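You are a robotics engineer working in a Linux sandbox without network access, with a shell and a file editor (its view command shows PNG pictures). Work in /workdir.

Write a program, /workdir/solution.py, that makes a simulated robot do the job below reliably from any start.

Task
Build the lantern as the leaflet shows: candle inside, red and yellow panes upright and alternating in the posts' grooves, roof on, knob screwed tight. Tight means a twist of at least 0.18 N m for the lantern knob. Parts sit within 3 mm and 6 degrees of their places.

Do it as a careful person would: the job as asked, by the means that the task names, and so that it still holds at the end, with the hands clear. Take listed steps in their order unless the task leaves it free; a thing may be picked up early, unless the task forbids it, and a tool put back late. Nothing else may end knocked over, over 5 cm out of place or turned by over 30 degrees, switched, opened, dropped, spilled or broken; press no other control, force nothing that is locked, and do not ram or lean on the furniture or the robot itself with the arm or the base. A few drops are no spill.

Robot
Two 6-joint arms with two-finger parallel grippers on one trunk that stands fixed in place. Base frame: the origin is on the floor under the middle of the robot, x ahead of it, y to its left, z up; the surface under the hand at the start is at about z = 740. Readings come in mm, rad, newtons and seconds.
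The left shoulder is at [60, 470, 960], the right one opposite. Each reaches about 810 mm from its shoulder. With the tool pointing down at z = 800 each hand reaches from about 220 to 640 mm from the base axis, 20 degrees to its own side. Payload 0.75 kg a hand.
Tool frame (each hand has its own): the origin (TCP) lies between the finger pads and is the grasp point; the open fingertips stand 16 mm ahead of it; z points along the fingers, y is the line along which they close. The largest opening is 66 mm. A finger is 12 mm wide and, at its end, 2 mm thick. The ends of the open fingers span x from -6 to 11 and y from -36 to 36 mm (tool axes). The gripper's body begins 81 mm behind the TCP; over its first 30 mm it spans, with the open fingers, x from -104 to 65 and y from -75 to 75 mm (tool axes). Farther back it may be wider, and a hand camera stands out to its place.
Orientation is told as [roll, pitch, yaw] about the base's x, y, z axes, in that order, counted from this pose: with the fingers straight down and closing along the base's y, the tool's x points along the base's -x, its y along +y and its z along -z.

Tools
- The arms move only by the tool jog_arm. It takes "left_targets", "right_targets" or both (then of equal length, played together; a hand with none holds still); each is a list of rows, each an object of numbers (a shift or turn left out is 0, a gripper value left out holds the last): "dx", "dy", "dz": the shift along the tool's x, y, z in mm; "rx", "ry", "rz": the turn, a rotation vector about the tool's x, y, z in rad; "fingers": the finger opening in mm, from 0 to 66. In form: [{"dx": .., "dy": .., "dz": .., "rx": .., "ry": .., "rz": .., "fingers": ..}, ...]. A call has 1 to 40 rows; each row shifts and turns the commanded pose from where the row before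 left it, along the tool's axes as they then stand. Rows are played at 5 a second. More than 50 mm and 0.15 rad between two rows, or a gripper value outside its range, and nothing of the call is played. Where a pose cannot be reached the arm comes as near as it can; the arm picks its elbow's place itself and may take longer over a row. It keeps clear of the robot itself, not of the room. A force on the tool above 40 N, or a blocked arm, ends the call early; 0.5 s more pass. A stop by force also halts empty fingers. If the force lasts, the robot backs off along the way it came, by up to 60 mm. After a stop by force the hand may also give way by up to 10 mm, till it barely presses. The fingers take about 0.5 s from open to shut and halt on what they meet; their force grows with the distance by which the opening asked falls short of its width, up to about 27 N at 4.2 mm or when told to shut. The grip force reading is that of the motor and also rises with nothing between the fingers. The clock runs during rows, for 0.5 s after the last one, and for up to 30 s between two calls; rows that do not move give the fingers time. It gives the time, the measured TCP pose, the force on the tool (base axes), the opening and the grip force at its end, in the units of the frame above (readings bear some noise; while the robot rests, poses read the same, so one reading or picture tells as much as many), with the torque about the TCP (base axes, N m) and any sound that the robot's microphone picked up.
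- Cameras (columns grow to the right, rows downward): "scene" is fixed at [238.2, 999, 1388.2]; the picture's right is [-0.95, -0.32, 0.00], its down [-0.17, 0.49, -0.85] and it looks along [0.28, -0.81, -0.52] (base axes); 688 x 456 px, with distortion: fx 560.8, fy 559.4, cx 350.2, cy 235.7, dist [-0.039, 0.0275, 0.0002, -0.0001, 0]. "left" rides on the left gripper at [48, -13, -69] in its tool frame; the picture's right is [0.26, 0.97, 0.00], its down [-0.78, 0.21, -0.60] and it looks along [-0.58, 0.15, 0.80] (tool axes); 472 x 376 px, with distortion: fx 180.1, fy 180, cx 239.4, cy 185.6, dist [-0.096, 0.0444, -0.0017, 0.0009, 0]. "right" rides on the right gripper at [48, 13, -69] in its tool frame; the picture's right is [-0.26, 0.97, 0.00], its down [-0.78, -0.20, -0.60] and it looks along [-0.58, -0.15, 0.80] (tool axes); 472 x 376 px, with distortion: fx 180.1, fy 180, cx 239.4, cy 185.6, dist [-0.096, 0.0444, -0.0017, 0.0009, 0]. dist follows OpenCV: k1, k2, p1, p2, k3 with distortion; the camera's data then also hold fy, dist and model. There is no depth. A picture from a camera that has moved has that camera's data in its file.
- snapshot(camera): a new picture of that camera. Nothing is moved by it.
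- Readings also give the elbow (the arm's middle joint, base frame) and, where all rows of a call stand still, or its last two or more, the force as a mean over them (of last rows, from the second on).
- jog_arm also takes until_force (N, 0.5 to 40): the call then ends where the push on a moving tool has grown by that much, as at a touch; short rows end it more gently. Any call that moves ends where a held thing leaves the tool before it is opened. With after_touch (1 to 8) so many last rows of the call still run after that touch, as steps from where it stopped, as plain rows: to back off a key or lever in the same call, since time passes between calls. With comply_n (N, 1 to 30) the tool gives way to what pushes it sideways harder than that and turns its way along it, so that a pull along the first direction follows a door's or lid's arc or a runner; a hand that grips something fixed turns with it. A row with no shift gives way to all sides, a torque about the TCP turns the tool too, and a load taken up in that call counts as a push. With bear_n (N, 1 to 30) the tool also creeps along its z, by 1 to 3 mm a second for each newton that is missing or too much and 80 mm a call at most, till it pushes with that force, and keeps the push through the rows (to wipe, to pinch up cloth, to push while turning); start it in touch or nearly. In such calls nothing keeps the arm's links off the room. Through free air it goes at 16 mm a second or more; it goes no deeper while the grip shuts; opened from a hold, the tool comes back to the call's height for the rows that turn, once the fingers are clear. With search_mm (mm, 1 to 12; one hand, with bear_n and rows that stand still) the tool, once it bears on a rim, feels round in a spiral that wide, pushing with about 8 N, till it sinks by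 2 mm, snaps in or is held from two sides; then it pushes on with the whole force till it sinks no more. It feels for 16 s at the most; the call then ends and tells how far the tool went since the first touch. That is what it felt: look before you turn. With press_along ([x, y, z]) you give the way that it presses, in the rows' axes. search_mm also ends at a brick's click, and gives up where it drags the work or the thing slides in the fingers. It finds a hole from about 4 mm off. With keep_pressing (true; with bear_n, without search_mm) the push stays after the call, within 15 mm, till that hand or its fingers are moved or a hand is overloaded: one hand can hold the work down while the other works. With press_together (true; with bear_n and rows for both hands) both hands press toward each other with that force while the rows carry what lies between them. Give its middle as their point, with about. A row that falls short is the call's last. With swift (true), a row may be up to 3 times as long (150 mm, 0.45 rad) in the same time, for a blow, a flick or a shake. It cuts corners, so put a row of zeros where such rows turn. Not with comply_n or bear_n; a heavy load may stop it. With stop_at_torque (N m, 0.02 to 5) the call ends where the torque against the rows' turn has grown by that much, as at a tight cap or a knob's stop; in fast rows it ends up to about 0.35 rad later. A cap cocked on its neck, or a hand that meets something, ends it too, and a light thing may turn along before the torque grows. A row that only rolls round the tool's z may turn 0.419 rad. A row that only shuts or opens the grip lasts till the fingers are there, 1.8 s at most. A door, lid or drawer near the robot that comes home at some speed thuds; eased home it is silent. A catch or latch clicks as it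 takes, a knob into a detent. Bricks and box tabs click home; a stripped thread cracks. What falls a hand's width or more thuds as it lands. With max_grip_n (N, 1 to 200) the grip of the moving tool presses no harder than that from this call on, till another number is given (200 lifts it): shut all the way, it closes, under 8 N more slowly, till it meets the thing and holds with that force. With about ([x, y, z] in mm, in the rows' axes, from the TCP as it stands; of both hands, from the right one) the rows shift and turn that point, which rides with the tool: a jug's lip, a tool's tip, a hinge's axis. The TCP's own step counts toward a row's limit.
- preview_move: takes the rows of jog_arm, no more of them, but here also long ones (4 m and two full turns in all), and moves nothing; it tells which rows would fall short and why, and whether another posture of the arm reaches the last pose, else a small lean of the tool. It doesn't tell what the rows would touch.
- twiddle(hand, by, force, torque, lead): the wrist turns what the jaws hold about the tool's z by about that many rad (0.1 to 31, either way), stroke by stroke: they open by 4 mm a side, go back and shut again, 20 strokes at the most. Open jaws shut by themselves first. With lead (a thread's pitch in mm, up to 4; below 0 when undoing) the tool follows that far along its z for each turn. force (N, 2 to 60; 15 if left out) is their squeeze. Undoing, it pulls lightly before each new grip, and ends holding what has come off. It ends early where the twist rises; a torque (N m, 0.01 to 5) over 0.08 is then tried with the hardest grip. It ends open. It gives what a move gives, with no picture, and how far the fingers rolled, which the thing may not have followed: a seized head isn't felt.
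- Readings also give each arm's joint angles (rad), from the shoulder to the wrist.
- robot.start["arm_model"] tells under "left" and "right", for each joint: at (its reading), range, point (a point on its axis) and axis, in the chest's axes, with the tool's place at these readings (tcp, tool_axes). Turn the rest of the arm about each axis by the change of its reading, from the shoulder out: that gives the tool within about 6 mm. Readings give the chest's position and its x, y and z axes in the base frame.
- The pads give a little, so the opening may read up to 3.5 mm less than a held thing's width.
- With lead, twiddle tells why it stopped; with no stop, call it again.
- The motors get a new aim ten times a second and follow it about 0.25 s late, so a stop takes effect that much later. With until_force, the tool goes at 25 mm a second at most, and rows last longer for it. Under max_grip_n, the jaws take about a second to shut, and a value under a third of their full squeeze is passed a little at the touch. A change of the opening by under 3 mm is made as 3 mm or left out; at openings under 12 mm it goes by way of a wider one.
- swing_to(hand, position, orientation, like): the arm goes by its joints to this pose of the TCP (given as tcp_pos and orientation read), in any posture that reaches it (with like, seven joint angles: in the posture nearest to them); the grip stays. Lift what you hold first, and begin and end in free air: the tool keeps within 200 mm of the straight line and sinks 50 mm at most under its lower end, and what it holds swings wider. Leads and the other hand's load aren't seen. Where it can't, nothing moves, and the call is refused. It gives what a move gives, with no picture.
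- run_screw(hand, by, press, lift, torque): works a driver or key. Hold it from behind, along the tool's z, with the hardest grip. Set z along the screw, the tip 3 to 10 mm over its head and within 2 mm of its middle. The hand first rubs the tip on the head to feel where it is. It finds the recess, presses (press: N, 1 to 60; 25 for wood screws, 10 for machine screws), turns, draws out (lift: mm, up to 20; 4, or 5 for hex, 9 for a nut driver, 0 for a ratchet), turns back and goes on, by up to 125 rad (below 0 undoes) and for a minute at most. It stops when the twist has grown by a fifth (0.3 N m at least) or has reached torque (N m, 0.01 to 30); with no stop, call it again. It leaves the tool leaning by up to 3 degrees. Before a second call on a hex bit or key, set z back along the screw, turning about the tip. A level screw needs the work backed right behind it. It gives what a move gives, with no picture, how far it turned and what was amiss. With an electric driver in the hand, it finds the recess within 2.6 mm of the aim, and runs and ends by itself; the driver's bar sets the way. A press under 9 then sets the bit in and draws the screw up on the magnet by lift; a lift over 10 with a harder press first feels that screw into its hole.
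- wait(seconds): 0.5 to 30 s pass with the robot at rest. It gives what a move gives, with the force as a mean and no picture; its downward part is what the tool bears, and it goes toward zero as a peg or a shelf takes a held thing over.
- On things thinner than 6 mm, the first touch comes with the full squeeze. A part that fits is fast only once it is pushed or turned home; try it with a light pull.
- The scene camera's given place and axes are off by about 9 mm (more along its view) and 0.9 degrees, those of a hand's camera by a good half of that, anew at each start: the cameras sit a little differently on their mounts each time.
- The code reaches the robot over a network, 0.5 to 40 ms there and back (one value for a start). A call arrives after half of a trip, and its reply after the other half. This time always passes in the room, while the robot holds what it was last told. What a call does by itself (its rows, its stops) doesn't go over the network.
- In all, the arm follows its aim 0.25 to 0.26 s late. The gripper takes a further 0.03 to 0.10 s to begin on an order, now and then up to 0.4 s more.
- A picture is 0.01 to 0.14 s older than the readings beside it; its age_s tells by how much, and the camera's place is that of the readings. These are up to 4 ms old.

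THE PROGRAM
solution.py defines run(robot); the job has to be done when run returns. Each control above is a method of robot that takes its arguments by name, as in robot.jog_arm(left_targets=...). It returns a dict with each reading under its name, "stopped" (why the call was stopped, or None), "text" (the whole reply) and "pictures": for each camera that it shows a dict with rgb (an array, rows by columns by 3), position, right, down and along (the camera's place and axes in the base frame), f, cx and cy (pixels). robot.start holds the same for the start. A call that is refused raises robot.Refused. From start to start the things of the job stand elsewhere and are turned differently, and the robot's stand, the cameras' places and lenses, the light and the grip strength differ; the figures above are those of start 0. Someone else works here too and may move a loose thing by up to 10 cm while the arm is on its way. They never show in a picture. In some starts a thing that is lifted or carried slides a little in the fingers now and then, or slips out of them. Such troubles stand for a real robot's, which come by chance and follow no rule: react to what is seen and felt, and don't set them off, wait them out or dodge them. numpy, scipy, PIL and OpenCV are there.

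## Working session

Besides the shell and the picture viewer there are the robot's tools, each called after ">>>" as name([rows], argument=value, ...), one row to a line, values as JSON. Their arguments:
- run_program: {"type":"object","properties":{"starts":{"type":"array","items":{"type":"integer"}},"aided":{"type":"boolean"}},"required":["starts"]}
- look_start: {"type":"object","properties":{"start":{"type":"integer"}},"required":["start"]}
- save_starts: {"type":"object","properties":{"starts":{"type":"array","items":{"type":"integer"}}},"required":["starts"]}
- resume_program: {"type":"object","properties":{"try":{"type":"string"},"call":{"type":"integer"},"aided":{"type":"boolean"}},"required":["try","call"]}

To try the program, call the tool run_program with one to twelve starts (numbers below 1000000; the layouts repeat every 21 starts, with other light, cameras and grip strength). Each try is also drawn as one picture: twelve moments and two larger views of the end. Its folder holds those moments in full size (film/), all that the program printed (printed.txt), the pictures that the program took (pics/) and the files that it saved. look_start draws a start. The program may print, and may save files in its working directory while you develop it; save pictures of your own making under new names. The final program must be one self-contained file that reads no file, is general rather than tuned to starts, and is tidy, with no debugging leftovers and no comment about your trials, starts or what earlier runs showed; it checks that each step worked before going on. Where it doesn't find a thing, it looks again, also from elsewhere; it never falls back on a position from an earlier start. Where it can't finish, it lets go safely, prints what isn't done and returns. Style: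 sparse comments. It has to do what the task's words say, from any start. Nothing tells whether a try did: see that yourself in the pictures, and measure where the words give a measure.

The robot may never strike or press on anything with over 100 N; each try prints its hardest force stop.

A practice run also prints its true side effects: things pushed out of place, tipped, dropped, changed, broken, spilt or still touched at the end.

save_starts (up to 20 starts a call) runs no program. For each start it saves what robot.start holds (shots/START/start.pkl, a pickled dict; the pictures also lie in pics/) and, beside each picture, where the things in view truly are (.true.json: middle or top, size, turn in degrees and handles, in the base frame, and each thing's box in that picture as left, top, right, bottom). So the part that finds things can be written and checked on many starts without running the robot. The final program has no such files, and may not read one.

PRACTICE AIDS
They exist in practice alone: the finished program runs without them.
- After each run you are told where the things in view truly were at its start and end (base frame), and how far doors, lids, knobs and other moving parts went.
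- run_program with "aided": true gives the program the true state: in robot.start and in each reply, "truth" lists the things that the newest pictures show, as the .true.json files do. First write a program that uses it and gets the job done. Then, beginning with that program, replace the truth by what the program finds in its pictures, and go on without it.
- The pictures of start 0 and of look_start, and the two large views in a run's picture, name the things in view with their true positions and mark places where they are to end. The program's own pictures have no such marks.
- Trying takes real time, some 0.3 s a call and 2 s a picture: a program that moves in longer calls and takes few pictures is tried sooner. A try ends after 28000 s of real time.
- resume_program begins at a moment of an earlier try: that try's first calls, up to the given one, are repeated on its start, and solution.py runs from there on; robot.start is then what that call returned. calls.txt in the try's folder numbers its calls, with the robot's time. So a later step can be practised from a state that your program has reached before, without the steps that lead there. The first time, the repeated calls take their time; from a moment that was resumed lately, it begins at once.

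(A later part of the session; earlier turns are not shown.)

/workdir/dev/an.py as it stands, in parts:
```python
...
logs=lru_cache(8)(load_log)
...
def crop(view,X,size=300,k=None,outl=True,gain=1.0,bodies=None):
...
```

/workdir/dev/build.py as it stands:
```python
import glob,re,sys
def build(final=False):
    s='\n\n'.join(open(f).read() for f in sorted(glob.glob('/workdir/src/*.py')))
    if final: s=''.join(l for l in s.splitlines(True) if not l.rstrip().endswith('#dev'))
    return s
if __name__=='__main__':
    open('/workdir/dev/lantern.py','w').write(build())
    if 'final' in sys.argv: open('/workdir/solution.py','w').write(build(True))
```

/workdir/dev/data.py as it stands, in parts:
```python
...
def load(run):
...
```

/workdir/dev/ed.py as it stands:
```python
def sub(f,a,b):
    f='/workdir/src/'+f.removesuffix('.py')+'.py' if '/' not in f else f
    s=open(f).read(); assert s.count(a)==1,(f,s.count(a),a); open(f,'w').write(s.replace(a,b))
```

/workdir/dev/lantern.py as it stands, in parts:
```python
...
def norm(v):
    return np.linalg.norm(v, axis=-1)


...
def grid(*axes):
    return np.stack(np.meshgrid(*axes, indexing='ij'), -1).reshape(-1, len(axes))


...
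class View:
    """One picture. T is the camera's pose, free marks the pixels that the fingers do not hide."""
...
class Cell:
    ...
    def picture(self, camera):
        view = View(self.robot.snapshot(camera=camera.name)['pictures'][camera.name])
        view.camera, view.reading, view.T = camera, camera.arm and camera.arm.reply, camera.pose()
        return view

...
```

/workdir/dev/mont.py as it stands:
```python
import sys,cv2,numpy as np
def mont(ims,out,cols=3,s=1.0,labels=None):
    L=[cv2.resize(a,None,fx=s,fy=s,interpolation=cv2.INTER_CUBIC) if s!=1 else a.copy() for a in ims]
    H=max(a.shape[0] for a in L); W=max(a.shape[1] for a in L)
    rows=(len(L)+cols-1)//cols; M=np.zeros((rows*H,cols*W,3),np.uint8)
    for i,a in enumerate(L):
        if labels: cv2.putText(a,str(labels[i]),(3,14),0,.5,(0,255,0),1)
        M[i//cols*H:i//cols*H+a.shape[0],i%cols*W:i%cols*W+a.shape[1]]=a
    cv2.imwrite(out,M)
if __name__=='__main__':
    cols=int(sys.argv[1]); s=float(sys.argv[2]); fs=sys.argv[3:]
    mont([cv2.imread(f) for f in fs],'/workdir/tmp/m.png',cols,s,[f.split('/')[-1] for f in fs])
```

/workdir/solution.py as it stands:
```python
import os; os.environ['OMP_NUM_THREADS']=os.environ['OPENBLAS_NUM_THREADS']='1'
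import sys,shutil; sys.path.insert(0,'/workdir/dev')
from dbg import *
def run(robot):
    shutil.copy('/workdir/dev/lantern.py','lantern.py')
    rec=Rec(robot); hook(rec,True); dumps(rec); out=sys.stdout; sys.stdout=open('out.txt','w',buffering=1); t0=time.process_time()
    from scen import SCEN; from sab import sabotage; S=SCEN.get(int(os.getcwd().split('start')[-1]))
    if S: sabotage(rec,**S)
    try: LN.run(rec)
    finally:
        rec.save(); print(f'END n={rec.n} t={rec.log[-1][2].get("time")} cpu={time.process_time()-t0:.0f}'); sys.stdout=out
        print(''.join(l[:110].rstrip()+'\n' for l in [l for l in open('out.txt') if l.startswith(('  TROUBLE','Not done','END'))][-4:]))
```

```bash
cd /workdir && sed -n 1,32p runs/032_start29/out.txt | cut -c1-200; cat src/d_arm.py; cd dev; cat > x.py <<'EOF'
from an import *
d,L=logs('032_start29')
for n in range(40,58):
    k,a,r=L[n]
    if k!='snapshot': print(n,k,len(a.get('left_targets',[])),r['time'],np.round(r['left_tcp_pos']),np.round(r['left_wrist_force']),np.round(r['left_joint angles'],2),r['left_grip_width'],(r['stopped'] or '')[:20])
EOF
python3 x.py
```

```text
    counts [10, 6, 8, 10]
    spot knob 0.91@[410.   5.] 0.90@[410.   4.] 0.70@[418.  -6.]
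    spot knob 0.78@[414.   7.] 0.72@[411.   7.] 0.64@[413.   7.]
    spot candle 0.77@[468. 115.] 0.44@[ 890. -496.] 0.42@[ 890. -496.]
    spot candle 0.75@[469. 115.] 0.74@[469. 116.]
    redness [0.24 0.58 0.22 0.66 0.32 0.69]
    watch base:0.97/93 roof:0.88/180 candle:0.00/0 knob:1.00/40 post r:0.96/355 pane r:0.97/70 []
STEP arrange call 35
site [420. 492.] cost 4.8 now inf []
fetch base 0.6 l-45 [420. 492. 740.]
   shut n=42 t=131 err=[1.2 0.5 0.1] w=5.7
   STOP 44 jog_arm stopped in row 9 (left hand): the force on the tool passed its limit at 40 N (the readings are from after the stop); the commanded pose is now the mea
  TROUBLE 44 the left arm was stopped: stopped in row 9 (left hand): the force on the tool passed its limit at 40 N (the readings are from after the stop); the commanded pose is now the measured one @
    watch roof:0.86/180 candle:0.00/0 knob:1.00/37 post r:0.98/402 pane r:1.00/71 []
STEP arrange call 46
site [420. 492.] cost 4.6 now inf []
fetch base 0.2 l-45 [420. 492. 740.]
   STOP 48 jog_arm stopped in row 6 (left hand): the force on the tool passed its limit at 40 N (the readings are from after the stop); the commanded pose is now the mea
  TROUBLE 48 the left arm was stopped: stopped in row 6 (left hand): the force on the tool passed its limit at 40 N (the readings are from after the stop); the commanded pose is now the measured one @
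    watch roof:0.87/180 candle:0.00/0 knob:1.00/40 post r:0.95/380 pane r:1.00/74 []
STEP arrange call 50
site [420. 492.] cost 4.4 now inf []
fetch base 0.2 l-45 [420. 492. 740.]
   STOP 52 jog_arm stopped in row 9 (left hand): the force on the tool passed its limit at 40 N (the readings are from after the stop); the commanded pose is now the mea
  TROUBLE 52 the left arm was stopped: stopped in row 9 (left hand): the force on the tool passed its limit at 40 N (the readings are from after the stop); the commanded pose is now the measured one @
    watch roof:0.87/180 candle:0.00/0 knob:1.00/40 post r:0.93/336 pane r:1.00/76 ['base:0.19/94']
STEP arrange call 54
site [420. 492.] cost 4.2 now inf []
fetch base 0.2 l-45 [420. 492. 740.]
    sight ['base'] 1.0 [0.26]
    sight ['base'] 5 [0.86]
    sight ['base'] 1.0 [0.37]
# ---------------------------------------------------------------- the arms

UPPER_ARM, FOREARM, HAND = np.array([59.55, 0, 300.0]), 300.0, 199.7
FRICTION = np.array([3.3, 11, 7, 1.5, 1.5, 5]) * 1e-3
JITTER = np.array([1.2, 1.5, 1.8, 2.5, 2.5, 2.5]) * 1e-3
LOW = np.array([-3.0, -1.7, .3, -3.0, .1, -2.95])
HIGH = np.array([3.0, 1.205, 2.9, 3.0, 2.14, 2.95])
PINCH, TIP = np.array([[3.5, 0, 10], [3.5, 0, 16]])


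def within_limits(q):
    return ((q > LOW) & (q < HIGH)).all()


def balls(lo, hi, r):
    """Rows of x, y, z and radius that fill a box."""
    counts = np.ceil((np.subtract(hi, lo) - 2 * r) / (1.4 * r) - .01).astype(int) + 1
    X = grid(*[np.linspace(a + r, b - r, n) if n > 1 else [(a + b) / 2] for a, b, n in zip(lo, hi, counts)])
    return np.c_[X, np.full(len(X), r)]


def finger_balls(z):
    x0, x1, y0, y1 = (np.interp(z, (-85, -48, -14, 16), v) for v in (
        (-26, -26, -12, -1.4), (36, 26, 14.4, 8.5), (0, 5, 3, 0), (26, 31, 14.8, 2.4)))
    r = (y1 - y0) / 2
    return [(x, y0 + r, z, r) for x in np.linspace(x0 + r, x1 - r, 3)]


FINGER_BALLS = np.vstack([finger_balls(z) for z in (14.5, 9, 2, -7, -18, -31, -46, -66)])
HAND_BALLS = np.vstack([
    balls((-31, -78, -103), (38, 78, -78), 12.5), balls((-36, -30, -205), (33, 30, -100), 30),
    balls((-109, -27, -138), (-50, 27, -78), 14), balls((34, -26, -90), (68, 26, -59), 12), (0, 0, -HAND, 48)])


def hand_balls(opening):
    finger = FINGER_BALLS + [0, opening / 2, 0, 0]
    return np.vstack([finger, finger * [1, -1, 1, 1], HAND_BALLS])


class Camera:
    """A camera on a hand or in the room, with the unknown error of its mount."""

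    def __init__(self, belief, name, arm, told, sigma):
        self.belief, self.name, self.arm, self.mount = belief, name, arm, told
        belief.reset(name + ' camera', sigma)

    def pose(self):
        d = self.belief[self.name + ' camera']
        T = self.mount @ tf(d[:3], mat(d[3:]))
        return T if self.arm is None else self.arm.pose() @ T

    def names(self):
        return [self.name + ' camera'] + ([] if self.arm is None else self.arm.names())


class Arm:
    """One arm. Joint vectors are readings; poses are true ones, as far as the belief knows them."""

    def __init__(self, robot, belief, name):
        self.robot, self.belief, self.name = robot, belief, name
        self.side = 1 if name == 'left' else -1
        self.signs = np.array([-self.side, 1, 1, -self.side, 1, -self.side])
        model, chest = robot.start['arm_model'][name], robot.start['chest position']
        self.shoulder = np.round(np.add(model['point'][1], chest))
        belief.reset(name + ' zeros', [.02, .012, .012, .06, .05, .06])
        belief.reset(name + ' stand', [9, 7, 4, .004, .004])
        self.command, self.lag, self.way = None, np.zeros((2, 6)), np.zeros(6)
        self.read(robot.start)
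        told = View(robot.start['pictures'][name]).told
        self.camera = Camera(belief, name, self, inv(self.chain(self.q)) @ told, [4, 4, 8, .008, .008, .008])
        self.tips = {side: Body(belief, f'{name} finger {side}', FINGERTIPS[side]) for side in (1, -1)}

    def chain(self, q):
        upper = rz(q[0]) @ ry(q[1])
        fore = upper @ ry(q[2])
        R = fore @ rz(q[3]) @ ry(q[4]) @ rz(q[5])
        return tf(self.shoulder + upper @ UPPER_ARM + fore[:, 2] * FOREARM + R[:, 2] * HAND, R)

    def unchain(self, T):
        """The joint angles for a tool pose, or a stack of them, with the elbow up; NaN out of reach."""
        x, y, z = (T[..., :3, 3] - T[..., :3, 2] * HAND - self.shoulder).T
        upper, crook = norm(UPPER_ARM), np.arctan2(UPPER_ARM[0], UPPER_ARM[2])
        cos = (x * x + y * y + z * z - upper ** 2 - FOREARM ** 2) / (2 * upper * FOREARM)
        bend, pan = np.arccos(np.where(cos > 1, np.nan, cos)), np.arctan2(y, x)
        slant = np.arctan2(np.hypot(x, y), z) + np.arctan2(upper * np.sin(bend), FOREARM + upper * np.cos(bend))
        X, Y, Z = T[..., 0, :3].T, T[..., 1, :3].T, T[..., 2, :3].T
        X, Y = X * np.cos(pan) + Y * np.sin(pan), Y * np.cos(pan) - X * np.sin(pan)
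        X, Z = X * np.cos(slant) - Z * np.sin(slant), Z * np.cos(slant) + X * np.sin(slant)
        return np.array([pan, slant - bend - crook, bend + crook, np.arctan2(Y[2], X[2]),
                         np.arctan2(np.hypot(X[2], Y[2]), Z[2]), np.arctan2(Z[1], -Z[0])]).T

    def stand(self):
        d = self.belief[self.name + ' stand']
        return tf(self.shoulder + d[:3], rx(d[3]) @ ry(d[4])) @ tf(-self.shoulder)

    def pose_at(self, q):
        return self.stand() @ self.chain(q + self.belief[self.name + ' zeros'] + self.belief[self.name + ' jitter'])

    def pose(self):
        return self.pose_at(self.q)

    def names(self):
        return [self.name + part for part in (' zeros', ' stand', ' jitter')]

    def solve(self, T):
        """The readings at which the tool truly has the pose T."""
        return self.unchain(inv(self.stand()) @ T) - self.belief[self.name + ' zeros'] - self.belief[self.name + ' jitter']

    def joints_for(self, T):
        q = self.solve(T)
        if not within_limits(q):
            raise Trouble(f'the {self.name} arm cannot reach a pose')
        return q

    def balls(self, q, T, opening, load=()):
        """The arm as balls in the room, with the points of a load given in the tool's frame."""
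        B = np.vstack([hand_balls(opening), np.c_[np.reshape(load, (-1, 3)), np.zeros(len(load))]])
        elbow = self.shoulder + rz(q[0]) @ ry(q[1]) @ UPPER_ARM
        links = np.vstack([np.linspace(self.shoulder, elbow, 6), np.linspace(elbow, apply(T, (0, 0, -HAND)), 8)[1:-1]])
        return np.vstack([np.c_[apply(T, B[:, :3]), B[:, 3]], np.c_[links, np.full(len(links), 45)]])

    def read(self, reply):
        q = np.array(reply[self.name + '_joint angles'], float)[[0, 1, 3, 4, 5, 6]] * self.signs
        roll, pitch, yaw = reply[self.name + '_orientation']
        other = self.unchain(tf(reply[self.name + '_tcp_pos'], rz(yaw) @ ry(pitch) @ rx(roll) @ DOWN))
        self.q = (q + other) / 2 if np.abs(other - q).max() < .008 else q
        self.opening = reply[self.name + '_grip_width']
        self.reply = reply
        self.belief.reset(self.name + ' jitter', JITTER)

    def sag(self, q):
        """How far each joint's aim has to lead for the arm's own weight."""
        upper, fore = np.sin(q[1] + .2), np.sin(q[1] + q[2])
        forearm = rz(q[0]) @ ry(q[1] + q[2])
        load = np.cross(self.chain(q)[:3, 2], -UP)
        pitch, roll, wrist = load @ forearm[:, 1], load @ forearm[:, 2], load @ (forearm @ rz(q[3]))[:, 1]
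        return -1e-3 * np.array([0, 14 * upper + 8 * fore + 3 * pitch, 13 * fore + 2 * pitch, 6 * roll, 6 * wrist, 0])

    def aim_for(self, q, way):
        lag = np.where(way > 0, self.lag[0], np.where(way < 0, self.lag[1], self.lag.mean(0)))
        return q + self.sag(q) + way * FRICTION + lag

    def take_over(self):
        """At the start and after a stop, gives the arm an aim that is known, close to where it stands."""
        if self.command is not None:
            return
        self.command = self.q + self.sag(self.q)
        T = self.chain(self.command)
        like = np.insert(self.command * self.signs, 2, 0)
        with suppress(self.robot.Refused):
            self.read(self.robot.swing_to(
                hand=self.name, position=T[:3, 3].tolist(), like=like.tolist(),
                orientation=Rotation.from_matrix(T[:3, :3] @ DOWN).as_euler('xyz').tolist()))

    def send(self, aims, fingers=None, **options):
        """Plays a list of joint aims. Returns why it was stopped, if it was."""
        self.take_over()
        rows, last = [], self.command
        for aim in aims:
            A, B = self.chain(last), self.chain(aim)
            d = twist(A, B)
            count = int(max(norm(d[:3]) / 46, norm(d[3:]) / .14)) + 1
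            for k in range(count):
                step = inv(self.chain(last + (aim - last) * k / count)) @ self.chain(last + (aim - last) * (k + 1) / count)
                rows.append(dict(zip(('dx', 'dy', 'dz', 'rx', 'ry', 'rz'), np.r_[step[:3, 3], rv(step[:3, :3])].tolist())))
            last = aim
        if fingers is not None:
            rows[0]['fingers'] = float(fingers)
        self.command = last
        return self.play(rows, **options)

    def play(self, rows, **options):
        for k in range(0, len(rows), 40):
            reply = self.robot.jog_arm(**{self.name + '_targets': rows[k:k + 40]}, **options)
            self.read(reply)
            if reply['stopped'] or 'out of reach' in reply['text']:
                self.command = None
                return reply['stopped'] or 'out of reach'
        return None

    def roll(self, angle, step, **options):
        """Turns the hand about its own axis and nothing else."""
        self.take_over()
        count = int(abs(angle) / step) + 1
        self.command = self.command + [0, 0, 0, 0, 0, angle]
        self.way[5] = np.sign(angle)
        return self.play([{'rz': float(angle / count)}] * count, **options)

    def follow(self, path, fingers=None, learn=.3, **options):
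        """Goes through a list of joint vectors, one a row, leading each joint by its friction."""
        aims, last, way = [], self.q, np.zeros(6)
        for k, q in enumerate(path):
            ahead = path[min(k + 1, len(path) - 1)] - last
            moving = np.abs(ahead) > 1.2e-3
            way = np.where(moving, np.sign(ahead), way)
            last = np.where(moving, q, last)
            aims.append(self.aim_for(q, way))
        start, self.way = self.q, way
        stopped = self.send(aims, fingers, **options)
        if learn and not stopped:
            miss = np.clip(path[-1] - self.q, -.01, .01) * (np.abs(self.q - start) > 3e-3)
            self.lag += learn * miss * np.array([way > 0, way < 0])
        return stopped

    def move(self, poses, step=30, **options):
        """Goes straight from pose to pose, slowing down at the last."""
        line = [self.pose()]
        for T in poses:
            start, d = line[-1], twist(line[-1], T)
            count = int(max(norm(d[:3]) / step, norm(d[3:]) / .13)) + 1
            line += [between(start, T, (k + 1) / count) for k in range(count)]
        line[-1:] = [between(*line[-2:], share) for share in (.7, .92, 1)]
        path = self.joints_for(np.array(line[1:]))
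        if np.abs(np.diff([self.q, *path], axis=0)).max() > .6:
            raise Trouble(f'the wrist of the {self.name} arm would flip')
        return self.follow(path, **options)

    def settle(self, T, point=(0, 0, 0), within=1.0, tries=5, height=2.0):
        """Nudges the tool until its point lies within so many mm, sideways, of where the pose T has it."""
        self.take_over()
        goal = self.joints_for(T)
        for _ in range(tries):
            miss = apply(self.pose_at(goal), point) - apply(self.pose(), point)
            gap = goal - self.q
            if norm(miss[:2]) < within and abs(miss[2]) < height and np.abs(gap).max() < .012:
                return True
            way = np.sign(gap) * (np.abs(gap) > np.array([1, 2, 2.5, 1.5, 2, 5]) * 1e-3)
            aim = np.where(way == 0, self.command,
                           np.where(way == self.way, self.command + .8 * gap, self.aim_for(goal - .2 * gap, way)))
            self.way = np.where(way == 0, self.way, way)
            if self.send([aim]):
                break
        return False

    def grip(self, opening):
        self.take_over()
        return self.send([self.command] * 3, opening)

    def push(self):
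        return self.reply[self.name + '_wrist_force'][2]

    def torque(self):
        return self.reply[self.name + '_moment'][2]
41 jog_arm 5 129.7 [604.  90. 919.] [-10.   9.   0.] [ 0.74  0.8   0.    1.   -0.68  0.81 -2.08] 25.9 
42 jog_arm 3 131.0 [605.  90. 919.] [-14.  11.   1.] [ 0.75  0.8   0.    0.99 -0.68  0.82 -2.08] 5.7 
43 jog_arm 7 132.9 [602.  92. 930.] [ -0.   1. -13.] [ 0.75  0.8   0.    0.93 -0.61  0.91 -2.16] 5.5 
44 jog_arm 40 135.8 [590.  97. 969.] [ 1. -2. -3.] [ 0.74  0.8   0.    0.76 -0.49  1.14 -2.34] 5.5 stopped in row 9 (le
45 wait 0 137.3 [590.  97. 969.] [ 3. -2. -3.] [ 0.74  0.8   0.    0.76 -0.49  1.14 -2.34] 5.5 
47 swing_to 0 139.2 [587.  98. 960.] [-15.  14. -10.] [ 0.74  0.81  0.    0.77 -0.48  1.14 -2.34] 5.5 
48 jog_arm 40 140.9 [585. 112. 955.] [ 1. -1. -4.] [ 0.73  0.81  0.    0.77 -0.45  1.2  -2.39] 5.7 stopped in row 6 (le
49 wait 0 142.4 [584. 112. 954.] [-3.  2. -5.] [ 0.73  0.81  0.    0.77 -0.45  1.2  -2.39] 5.5 
51 swing_to 0 144.5 [582. 112. 949.] [-9.  7. -7.] [ 0.73  0.81  0.    0.77 -0.44  1.2  -2.39] 5.5 
52 jog_arm 40 146.6 [568. 127. 947.] [-5.  3. -6.] [ 0.72  0.82  0.    0.75 -0.4   1.33 -2.46] 5.5 stopped in row 9 (le
53 wait 0 148.1 [568. 127. 946.] [-5.  4. -5.] [ 0.72  0.82  0.    0.75 -0.4   1.33 -2.46] 5.5 
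55 swing_to 0 150.7 [568. 127. 945.] [ 0.  1. -3.] [ 0.72  0.82  0.    0.75 -0.4   1.33 -2.46] 5.5 
56 jog_arm 40 159.2 [ 450.  445. 1096.] [12. -4. -3.] [ 0.39  0.2   0.    1.35 -0.7   1.82 -1.34] 5.7 
57 jog_arm 15 162.7 [419. 477. 942.] [ 1. -0. -3.] [ 0.32  0.3   0.    1.77 -0.65  1.54 -0.85] 5.7 
```

```bash
cd /workdir && cat src/e_space.py | sed -n 60,165p; cd dev; cat > x.py <<'EOF'
from an import *
run='032_start29'; d,L=logs(run); ims=[]
for n in (46,50,54):
    v=View(picture(d,L,n)); ims.append(crop(v,grid((430,720),(0,200),(740,1000)),400,outl=False))
cv2.imwrite('/workdir/tmp/m.png',np.hstack(ims))
for n in (44,48,52,56):
    print(n,[f"{norm(np.array([r['dx'],r['dy'],r['dz']])):.0f}" for r in L[n][1]['left_targets'][:14]])
EOF
python3 x.py
```

```text
            room = min(room, gaps[B[:, 3] > 8].min())
        return (1.5 * max(1 - room / wish, 0)) ** 2

    def ranked(self, ways, opening, extra=0.0, limit=np.inf):
        """Yields (cost, index), easiest first, for those ways (a few poses each) that the hand can pass."""
        postures = self.arm.solve(ways.reshape(-1, 4, 4))
        costs = strain(postures).reshape(ways.shape[:2]).max(1) + extra
        postures = postures.reshape(*ways.shape[:2], 6)
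        smooth = np.abs(np.diff(postures, axis=1)).max((1, 2)) < 1.2
        queue = sorted((costs[k], k, False) for k in np.flatnonzero(smooth & (costs < limit)))
        while queue and queue[0][0] < limit:
            cost, k, checked = heappop(queue)
            if checked:
                yield cost, k
            else:
                heappush(queue, (cost + self.tightness(postures[k], ways[k], opening), k, True))


class Route:
    """The search for a free way between two postures. On a level way the tool keeps its tilt."""

    def __init__(self, space, opening, load, level=False):
        self.space, self.arm, self.opening, self.load, self.level = space, space.arm, opening, load, level

    def balls(self, q):
        return self.arm.balls(q, self.arm.pose_at(q), self.opening, self.load)

    def room(self, q):
        return self.space.gaps(self.balls(q)).min()

    def free(self, way, *ends):
        """Whether the way gains room as it leaves its ends, and keeps it."""
        ends = [(self.balls(q), self.room(q)) for q in ends]
        for q in [*way[::4], *way]:
            B = self.balls(q)
            due = min(14, *[room - 1.5 + .15 * norm(B[:, :3] - end[:, :3]).max() for end, room in ends])
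            if self.space.gaps(B).min() < due:
                return False
        return True

    def rungs_above(self, q, longest):
        """Postures a little higher than q, the best first; drawn inward where the arm's reach ends."""
        s = station(self.arm.pose_at(q))
        out = s[:3] - self.arm.shoulder + 20 * UP
        for side in [np.zeros(2), *ring(8, 8)]:
            xy = (out[:2] + side) * min(np.sqrt(longest ** 2 - out[2] ** 2) / norm(out[:2] + side), 1)
            exact = self.arm.solve(station_pose(np.r_[self.arm.shoulder + [*xy, out[2]], s[3:]]))
            rung = np.clip(exact, LOW + .02, HIGH - .02)
            if np.abs(rung - q).max() < .5 and not (self.level and norm(rung - exact) > 0):
                yield rung, .1 * norm(side)
        if not self.level:
            for bend in (0, .04):
                yield q + [0, -.035 - bend / 2, bend, 0, 0, 0], 1.0

    def ladder(self, q):
        """Postures above one another that give way to things, and the heights of their wrists."""
        wrist = station(self.arm.pose_at(q))[:3] - self.arm.shoulder
        rungs, heights, least = [q], [wrist[2]], min(self.room(q) - 1.5, 6)
        while heights[-1] < 400 and len(rungs) < 40:
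            most, best = least, None
            for q, cost in self.rungs_above(rungs[-1], max(585, norm(wrist))):
                room = min(self.room(q), self.room((q + rungs[-1]) / 2) + 1, 16) - cost
                if room > most:
                    most, best = room, q
                if most >= 15:
                    break
            if best is None:
                break
            rungs.append(best)
            heights.append(max(heights[-1], station(self.arm.pose_at(best))[2] - self.arm.shoulder[2]))
        return rungs, heights

    def bridge(self, a, b, detour):
        if not self.level:
            middle = np.clip((a + b) / 2 + detour * [.2, .2, .25, .5, .4, .3], LOW + .15, HIGH - .15)
            return np.vstack([steps(a, middle), steps(middle, b)])
        A, B = station(self.arm.pose_at(a)), station(self.arm.pose_at(b))
        B[3] = A[3] + min(wrap(B[3] - A[3]) + np.array([-2, 0, 2]) * np.pi,
                          key=lambda spin: abs(spin + (b - a) @ [-1, 0, 0, .5, 0, 1]))
        t = np.linspace(0, 1, int(norm((B - A) / [15, 15, 15, .05, .05, .05])) + 8)[1:, None]
        S = A + t * (B - A) + np.sin(np.pi * t) * detour * [70, 70, 0, .5, 0, 0]
        way = self.arm.solve(np.array([station_pose(s) for s in S]))
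        return way if within_limits(way) and np.abs(np.diff([a, *way, b], axis=0)).max() < .3 else None

    def find(self, start, goal, attempts):
        (up, ups), (down, downs) = self.ladder(start), self.ladder(goal)
        rng, floor = np.random.default_rng(0), max(ups[0], downs[0])
        heights = [-np.inf, min(ups[0], downs[0]) + 60, *np.arange(floor, max(ups[-1], downs[-1]) + 40, 40)]
        for attempt in range(attempts):
            height = heights[attempt % len(heights)]
            i, j = min(np.searchsorted(ups, height), len(up) - 1), min(np.searchsorted(downs, height), len(down) - 1)
            bridge = self.bridge(up[i], down[j], rng.normal(0, min(attempt // len(heights) / 4, 1.3), 6))
            if bridge is not None and self.free(bridge, up[i], down[j]):
                return np.array([*up[:i + 1], *bridge, *down[:j][::-1]])
        return None

    def pace(self, way):
        """Spreads a way over rows, slower near things and at its ends."""
        B = np.array([self.balls(q) for q in way])
        length = norm(np.diff(B[..., :3], axis=0)).max(1)
        gone = np.cumsum(length) - length / 2
        room = np.array([self.space.gaps(b).min() for b in B])
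        speed = np.minimum(.4 * (room[1:] + room[:-1]), 8 + .5 * np.minimum(2 * gone, length.sum() - gone))
        rows = np.maximum(length / np.clip(speed, 9, 25 if self.level else 46), norm(np.diff(way, axis=0)) / .14)
        clock = np.r_[0, np.cumsum(rows + 1e-6)]
        return np.array([np.interp(np.linspace(0, clock[-1], int(clock[-1]) + 2)[1:], clock, q) for q in way.T]).T
44 ['16', '12', '16', '16', '16', '16', '11', '16', '16', '14', '12', '12', '12', '12']
48 ['19', '9', '11', '13', '10', '16', '16', '16', '11', '11', '13', '12', '12', '12']
52 ['19', '9', '9', '9', '7', '15', '14', '14', '15', '11', '13', '13', '13', '13']
56 ['19', '9', '10', '9', '7', '9', '9', '9', '9', '10', '13', '15', '16', '16']
```

View /workdir/tmp/m.png

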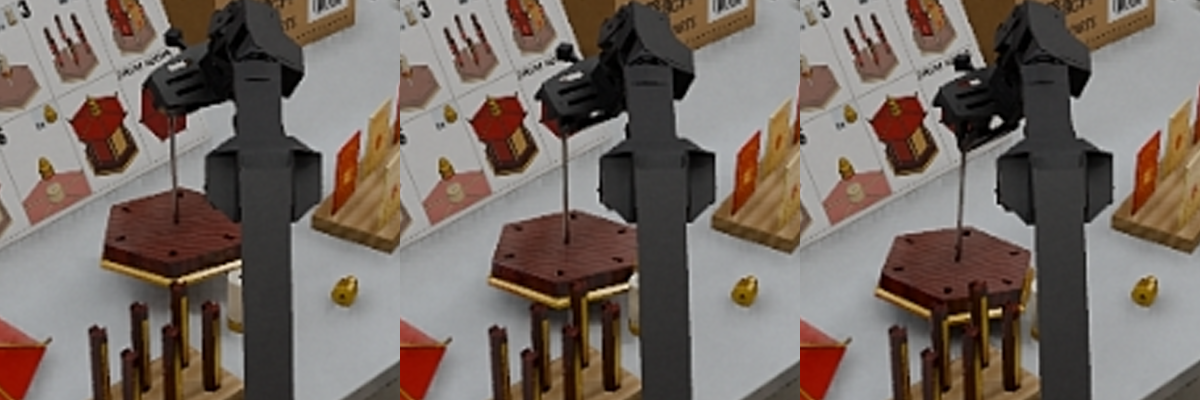

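```bash
cd /workdir && grep -n -i "force" runs/029_start30/calls.txt | cut -c1-200 | head; sed -n 40,64p runs/029_start30/calls.txt | cut -c1-120; cd dev; cat > x.py <<'EOF'
from an import *
big=[]
for f in sorted(glob.glob('/workdir/runs/0[23]*/log.pkl')):
    if int(f.split('/')[-2][:3])<26: continue
    L=pickle.load(open(f,'rb'))
    for n,(k,a,r) in enumerate(L):
        s=r.get('stopped') or ''
        if 'force' in s or 'block' in s:
            h='left' if 'left_targets' in a else 'right'
            print(f.split('/')[-2],n,h[0],np.round(r[h+'_tcp_pos']),np.round(r[h+'_wrist_force']),np.round(r[h+'_joint angles'],2)[[1,3,5]],r[h+'_grip_width'],s[11:18],s[-90:-70])
        elif k=='jog_arm':
            h='left' if 'left_targets' in a else 'right'; big.append((r[h+'_joint angles'][3],norm(np.array(r[h+'_wrist_force']))))
big=np.array(big)
for lo in (.5,.6,.7,.8,.9,1.0,1.2,1.5):
    m=(big[:,0]>=lo)&(big[:,0]<lo+.1)
    if m.any(): print(lo,m.sum(),np.percentile(big[m,1],[50,90,100]).round())
EOF
python3 x.py; sed -n 1,60p ../src/e_space.py
```

```text
40 124.6 s jog_arm
41 124.6 s snapshot
42 126.8 s jog_arm
43 128.1 s jog_arm
44 130.1 s jog_arm
45 132.3 s jog_arm
46 133.8 s wait
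47 133.8 s snapshot
48 136.6 s swing_to
49 138.3 s jog_arm
50 139.8 s wait
51 139.8 s snapshot
52 143.0 s swing_to
53 145.1 s jog_arm
54 146.6 s wait
55 146.7 s snapshot
56 149.7 s swing_to
57 151.6 s jog_arm
58 153.1 s wait
59 153.1 s snapshot
60 156.1 s swing_to
61 157.8 s jog_arm
62 159.3 s wait
63 159.3 s snapshot
64 162.1 s swing_to
027_start6 56 l [642.  69. 923.] [-14.  14.  -4.] [0.95 0.76 0.79] 5.7 row 8 ( at 40 N (the reading
027_start8 46 l [590. 100. 986.] [ 1. -1. -3.] [0.79 0.72 1.18] 5.7 row 10  at 40 N (the reading
027_start8 50 l [578. 108. 981.] [ 1. -0. -3.] [0.8  0.71 1.27] 5.7 row 5 ( at 40 N (the reading
027_start8 54 l [566. 116. 978.] [-8.  6. -6.] [0.78 0.72 1.33] 5.7 row 5 ( at 40 N (the reading
027_start9 49 l [559.   4. 936.] [-1.  1. -4.] [0.87 0.74 0.92] 5.8 row 7 ( at 40 N (the reading
027_start9 53 l [547.  16. 929.] [-3.  2. -0.] [0.87 0.72 1.04] 5.8 row 6 ( at 40 N (the reading
027_start9 57 l [542.  24. 924.] [ 4. -4. -0.] [0.87 0.72 1.09] 5.8 row 6 ( at 40 N (the reading
027_start9 61 l [527.  32. 924.] [-6.  7. -3.] [0.86 0.72 1.18] 6.0 row 7 ( at 40 N (the reading
027_start9 65 l [511.  41. 927.] [-12.  13.  -5.] [0.84 0.72 1.28] 5.8 row 8 ( at 40 N (the reading
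027_start9 69 l [499.  54. 927.] [-1.  2. -3.] [0.84 0.71 1.38] 6.4 row 9 ( at 40 N (the reading
027_start9 73 l [484.  56. 932.] [-0.  1. -2.] [0.83 0.72 1.44] 6.0 row 7 ( at 40 N (the reading
027_start9 77 l [458.  57. 943.] [-4.  5. -5.] [0.8  0.73 1.53] 6.0 row 8 ( at 40 N (the reading
028_start12 47 l [603. 120. 931.] [-14.  11.  -5.] [0.78 0.94 0.97] 5.7 row 8 ( at 40 N (the reading
031_start19 308 l [ 402. -100.  872.] [-2.  2.  2.] [0.94 0.76 0.98] 22.7 row 1 ( at 43 N (the reading
031_start19 390 l [ 320.  -94. 1069.] [  4. -10.   6.] [0.44 1.1  0.84] 2.2 row 11  ped in row 11 (left 
032_start29 44 l [590.  97. 969.] [ 1. -2. -3.] [0.8  0.76 1.14] 5.5 row 9 ( at 40 N (the reading
032_start29 48 l [585. 112. 955.] [ 1. -1. -4.] [0.81 0.77 1.2 ] 5.7 row 6 ( at 40 N (the reading
032_start29 52 l [568. 127. 947.] [-5.  3. -6.] [0.82 0.75 1.33] 5.5 row 9 ( at 40 N (the reading
0.5 281 [18. 22. 24.]
0.6 276 [17. 21. 23.]
0.7 262 [14. 18. 38.]
0.8 522 [13. 17. 22.]
0.9 985 [11. 16. 19.]
1.0 998 [10. 15. 20.]
1.2 1062 [ 8. 13. 19.]
1.5 713 [ 5. 10. 20.]
# ---------------------------------------------------------------- keeping clear

def strain(q):
    """How awkward a posture is: stretched out, or near a wrist's limit or dead point."""
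    _, shoulder, elbow, swivel, pitch, roll = q.T
    excess = [shoulder - .9, 8 * (shoulder - 1.11), .95 - elbow, .7 - pitch, 3 * (.35 - pitch), pitch - 1.65, abs(roll) - 2.5]
    cost = ((np.maximum(excess, 0) / .3) ** 2).sum(0)
    fine = ((q > [-2, -1.5, .45, -2.4, .2, -2.82]) & (q < [2, 1.175, 2.75, 2.4, 2, 2.82])).all(-1)
    return np.where(fine, cost + (swivel / 1.8) ** 2 + (roll / 4) ** 2, np.inf)


def station(T):
    """A tool pose as the wrist's place and three angles."""
    return np.r_[apply(T, (0, 0, -HAND)), lean_of(T)]


def station_pose(s):
    return leaning(s[:3], *s[3:]) @ lift(HAND)


def steps(a, b):
    return np.linspace(a, b, int(np.abs((b - a) / [.04, .04, .05, .08, .08, .12]).max()) + 2)[1:]


class Space:
    """The things round one arm, as they stand now."""

    def __init__(self, cell, arm, ignore=(), alone=False):
        self.arm = arm
        wall = np.array([[-1, 0, 0], UP]), np.array([-240, TABLE_Z + ROD_TOP] if cell.span is None else [-cell.wall(), 1150])
        planes = [(UP[None], np.array([TABLE_Z])), wall]
        planes += [(solid.normals, solid.offsets) for solid in STAND.solids]
        other = cell.other(arm)
        for body in cell.placed():
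            T = body.pose()
            if body.root().holder is not arm and body.root() not in ignore and body not in ignore:
                for solid in body.shape.solids:
                    normals = solid.normals @ T[:3, :3].T
                    planes.append((normals, solid.offsets + normals @ T[:3, 3]))
        self.normals, self.offsets = (np.concatenate(v) for v in zip(*planes))
        self.starts = np.cumsum([0] + [len(offsets) for _, offsets in planes[:-1]])
        self.other = None if alone else other.balls(other.q, other.pose(), other.opening)

    def gaps(self, B):
        gaps = np.maximum.reduceat(self.normals @ B[:, :3].T - self.offsets[:, None], self.starts).min(0)
        if self.other is not None:
            gaps = np.minimum(gaps, (cdist(B[:, :3], self.other[:, :3]) - self.other[:, 3]).min(1))
        return gaps - B[:, 3]

    def room(self, T, B):
        return self.gaps(np.c_[apply(T, B[:, :3]), B[:, 3]]).min()

    def tightness(self, postures, poses, opening, wish=14):
        room = np.inf
        for q, T in zip(postures, poses):
            B = self.arm.balls(q, T, opening)
            gaps = self.gaps(B)
            if gaps.min() < .5:
                return np.inf
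            room = min(room, gaps[B[:, 3] > 8].min())
```

```bash
cd /workdir/dev && cat > e.py <<'EOF'
from ed import sub
sub('e_space','''"""Spreads a way over rows, slower near things and at its ends."""''','''"""Spreads a way over rows, slower near things, at its ends and with a heavy load at arm's length."""''')
sub('e_space','''        rows = np.maximum(length / np.clip(speed, 9, 25 if self.level else 46), norm(np.diff(way, axis=0)) / .14)
''','''        most = np.interp(way[1:, 2], (.85, 1.1), (7, 25)) if self.level else 46
        rows = np.maximum(length / np.minimum(np.maximum(speed, 9), most), norm(np.diff(way, axis=0)) / .14)
''')
EOF
python3 e.py && cd .. && python3 dev/build.py && cd dev && python3 mock.py 9 7; rm -rf /workdir/runs/030_*/ov /workdir/runs/031_*/ov
```

```text
7 ok cpu33 move672s | site [386. 125.] cost 3.9 now inf [] base:1.7/r40 site [386. 125.] cost -5.6 now 0.4 [] candle:1.4/r-48 pane:7.3/r-60>l22 knob:6.7/r-128>l0
9 ok cpu51 move815s | site [536. 418.] cost 6.7 now inf [] base:1.4/l-45 site [536. 418.] cost -5.5 now 0.5 [] candle:8.0/r-48>l60 roof:2.4/l30 knob:8.9/r-110>l0
```

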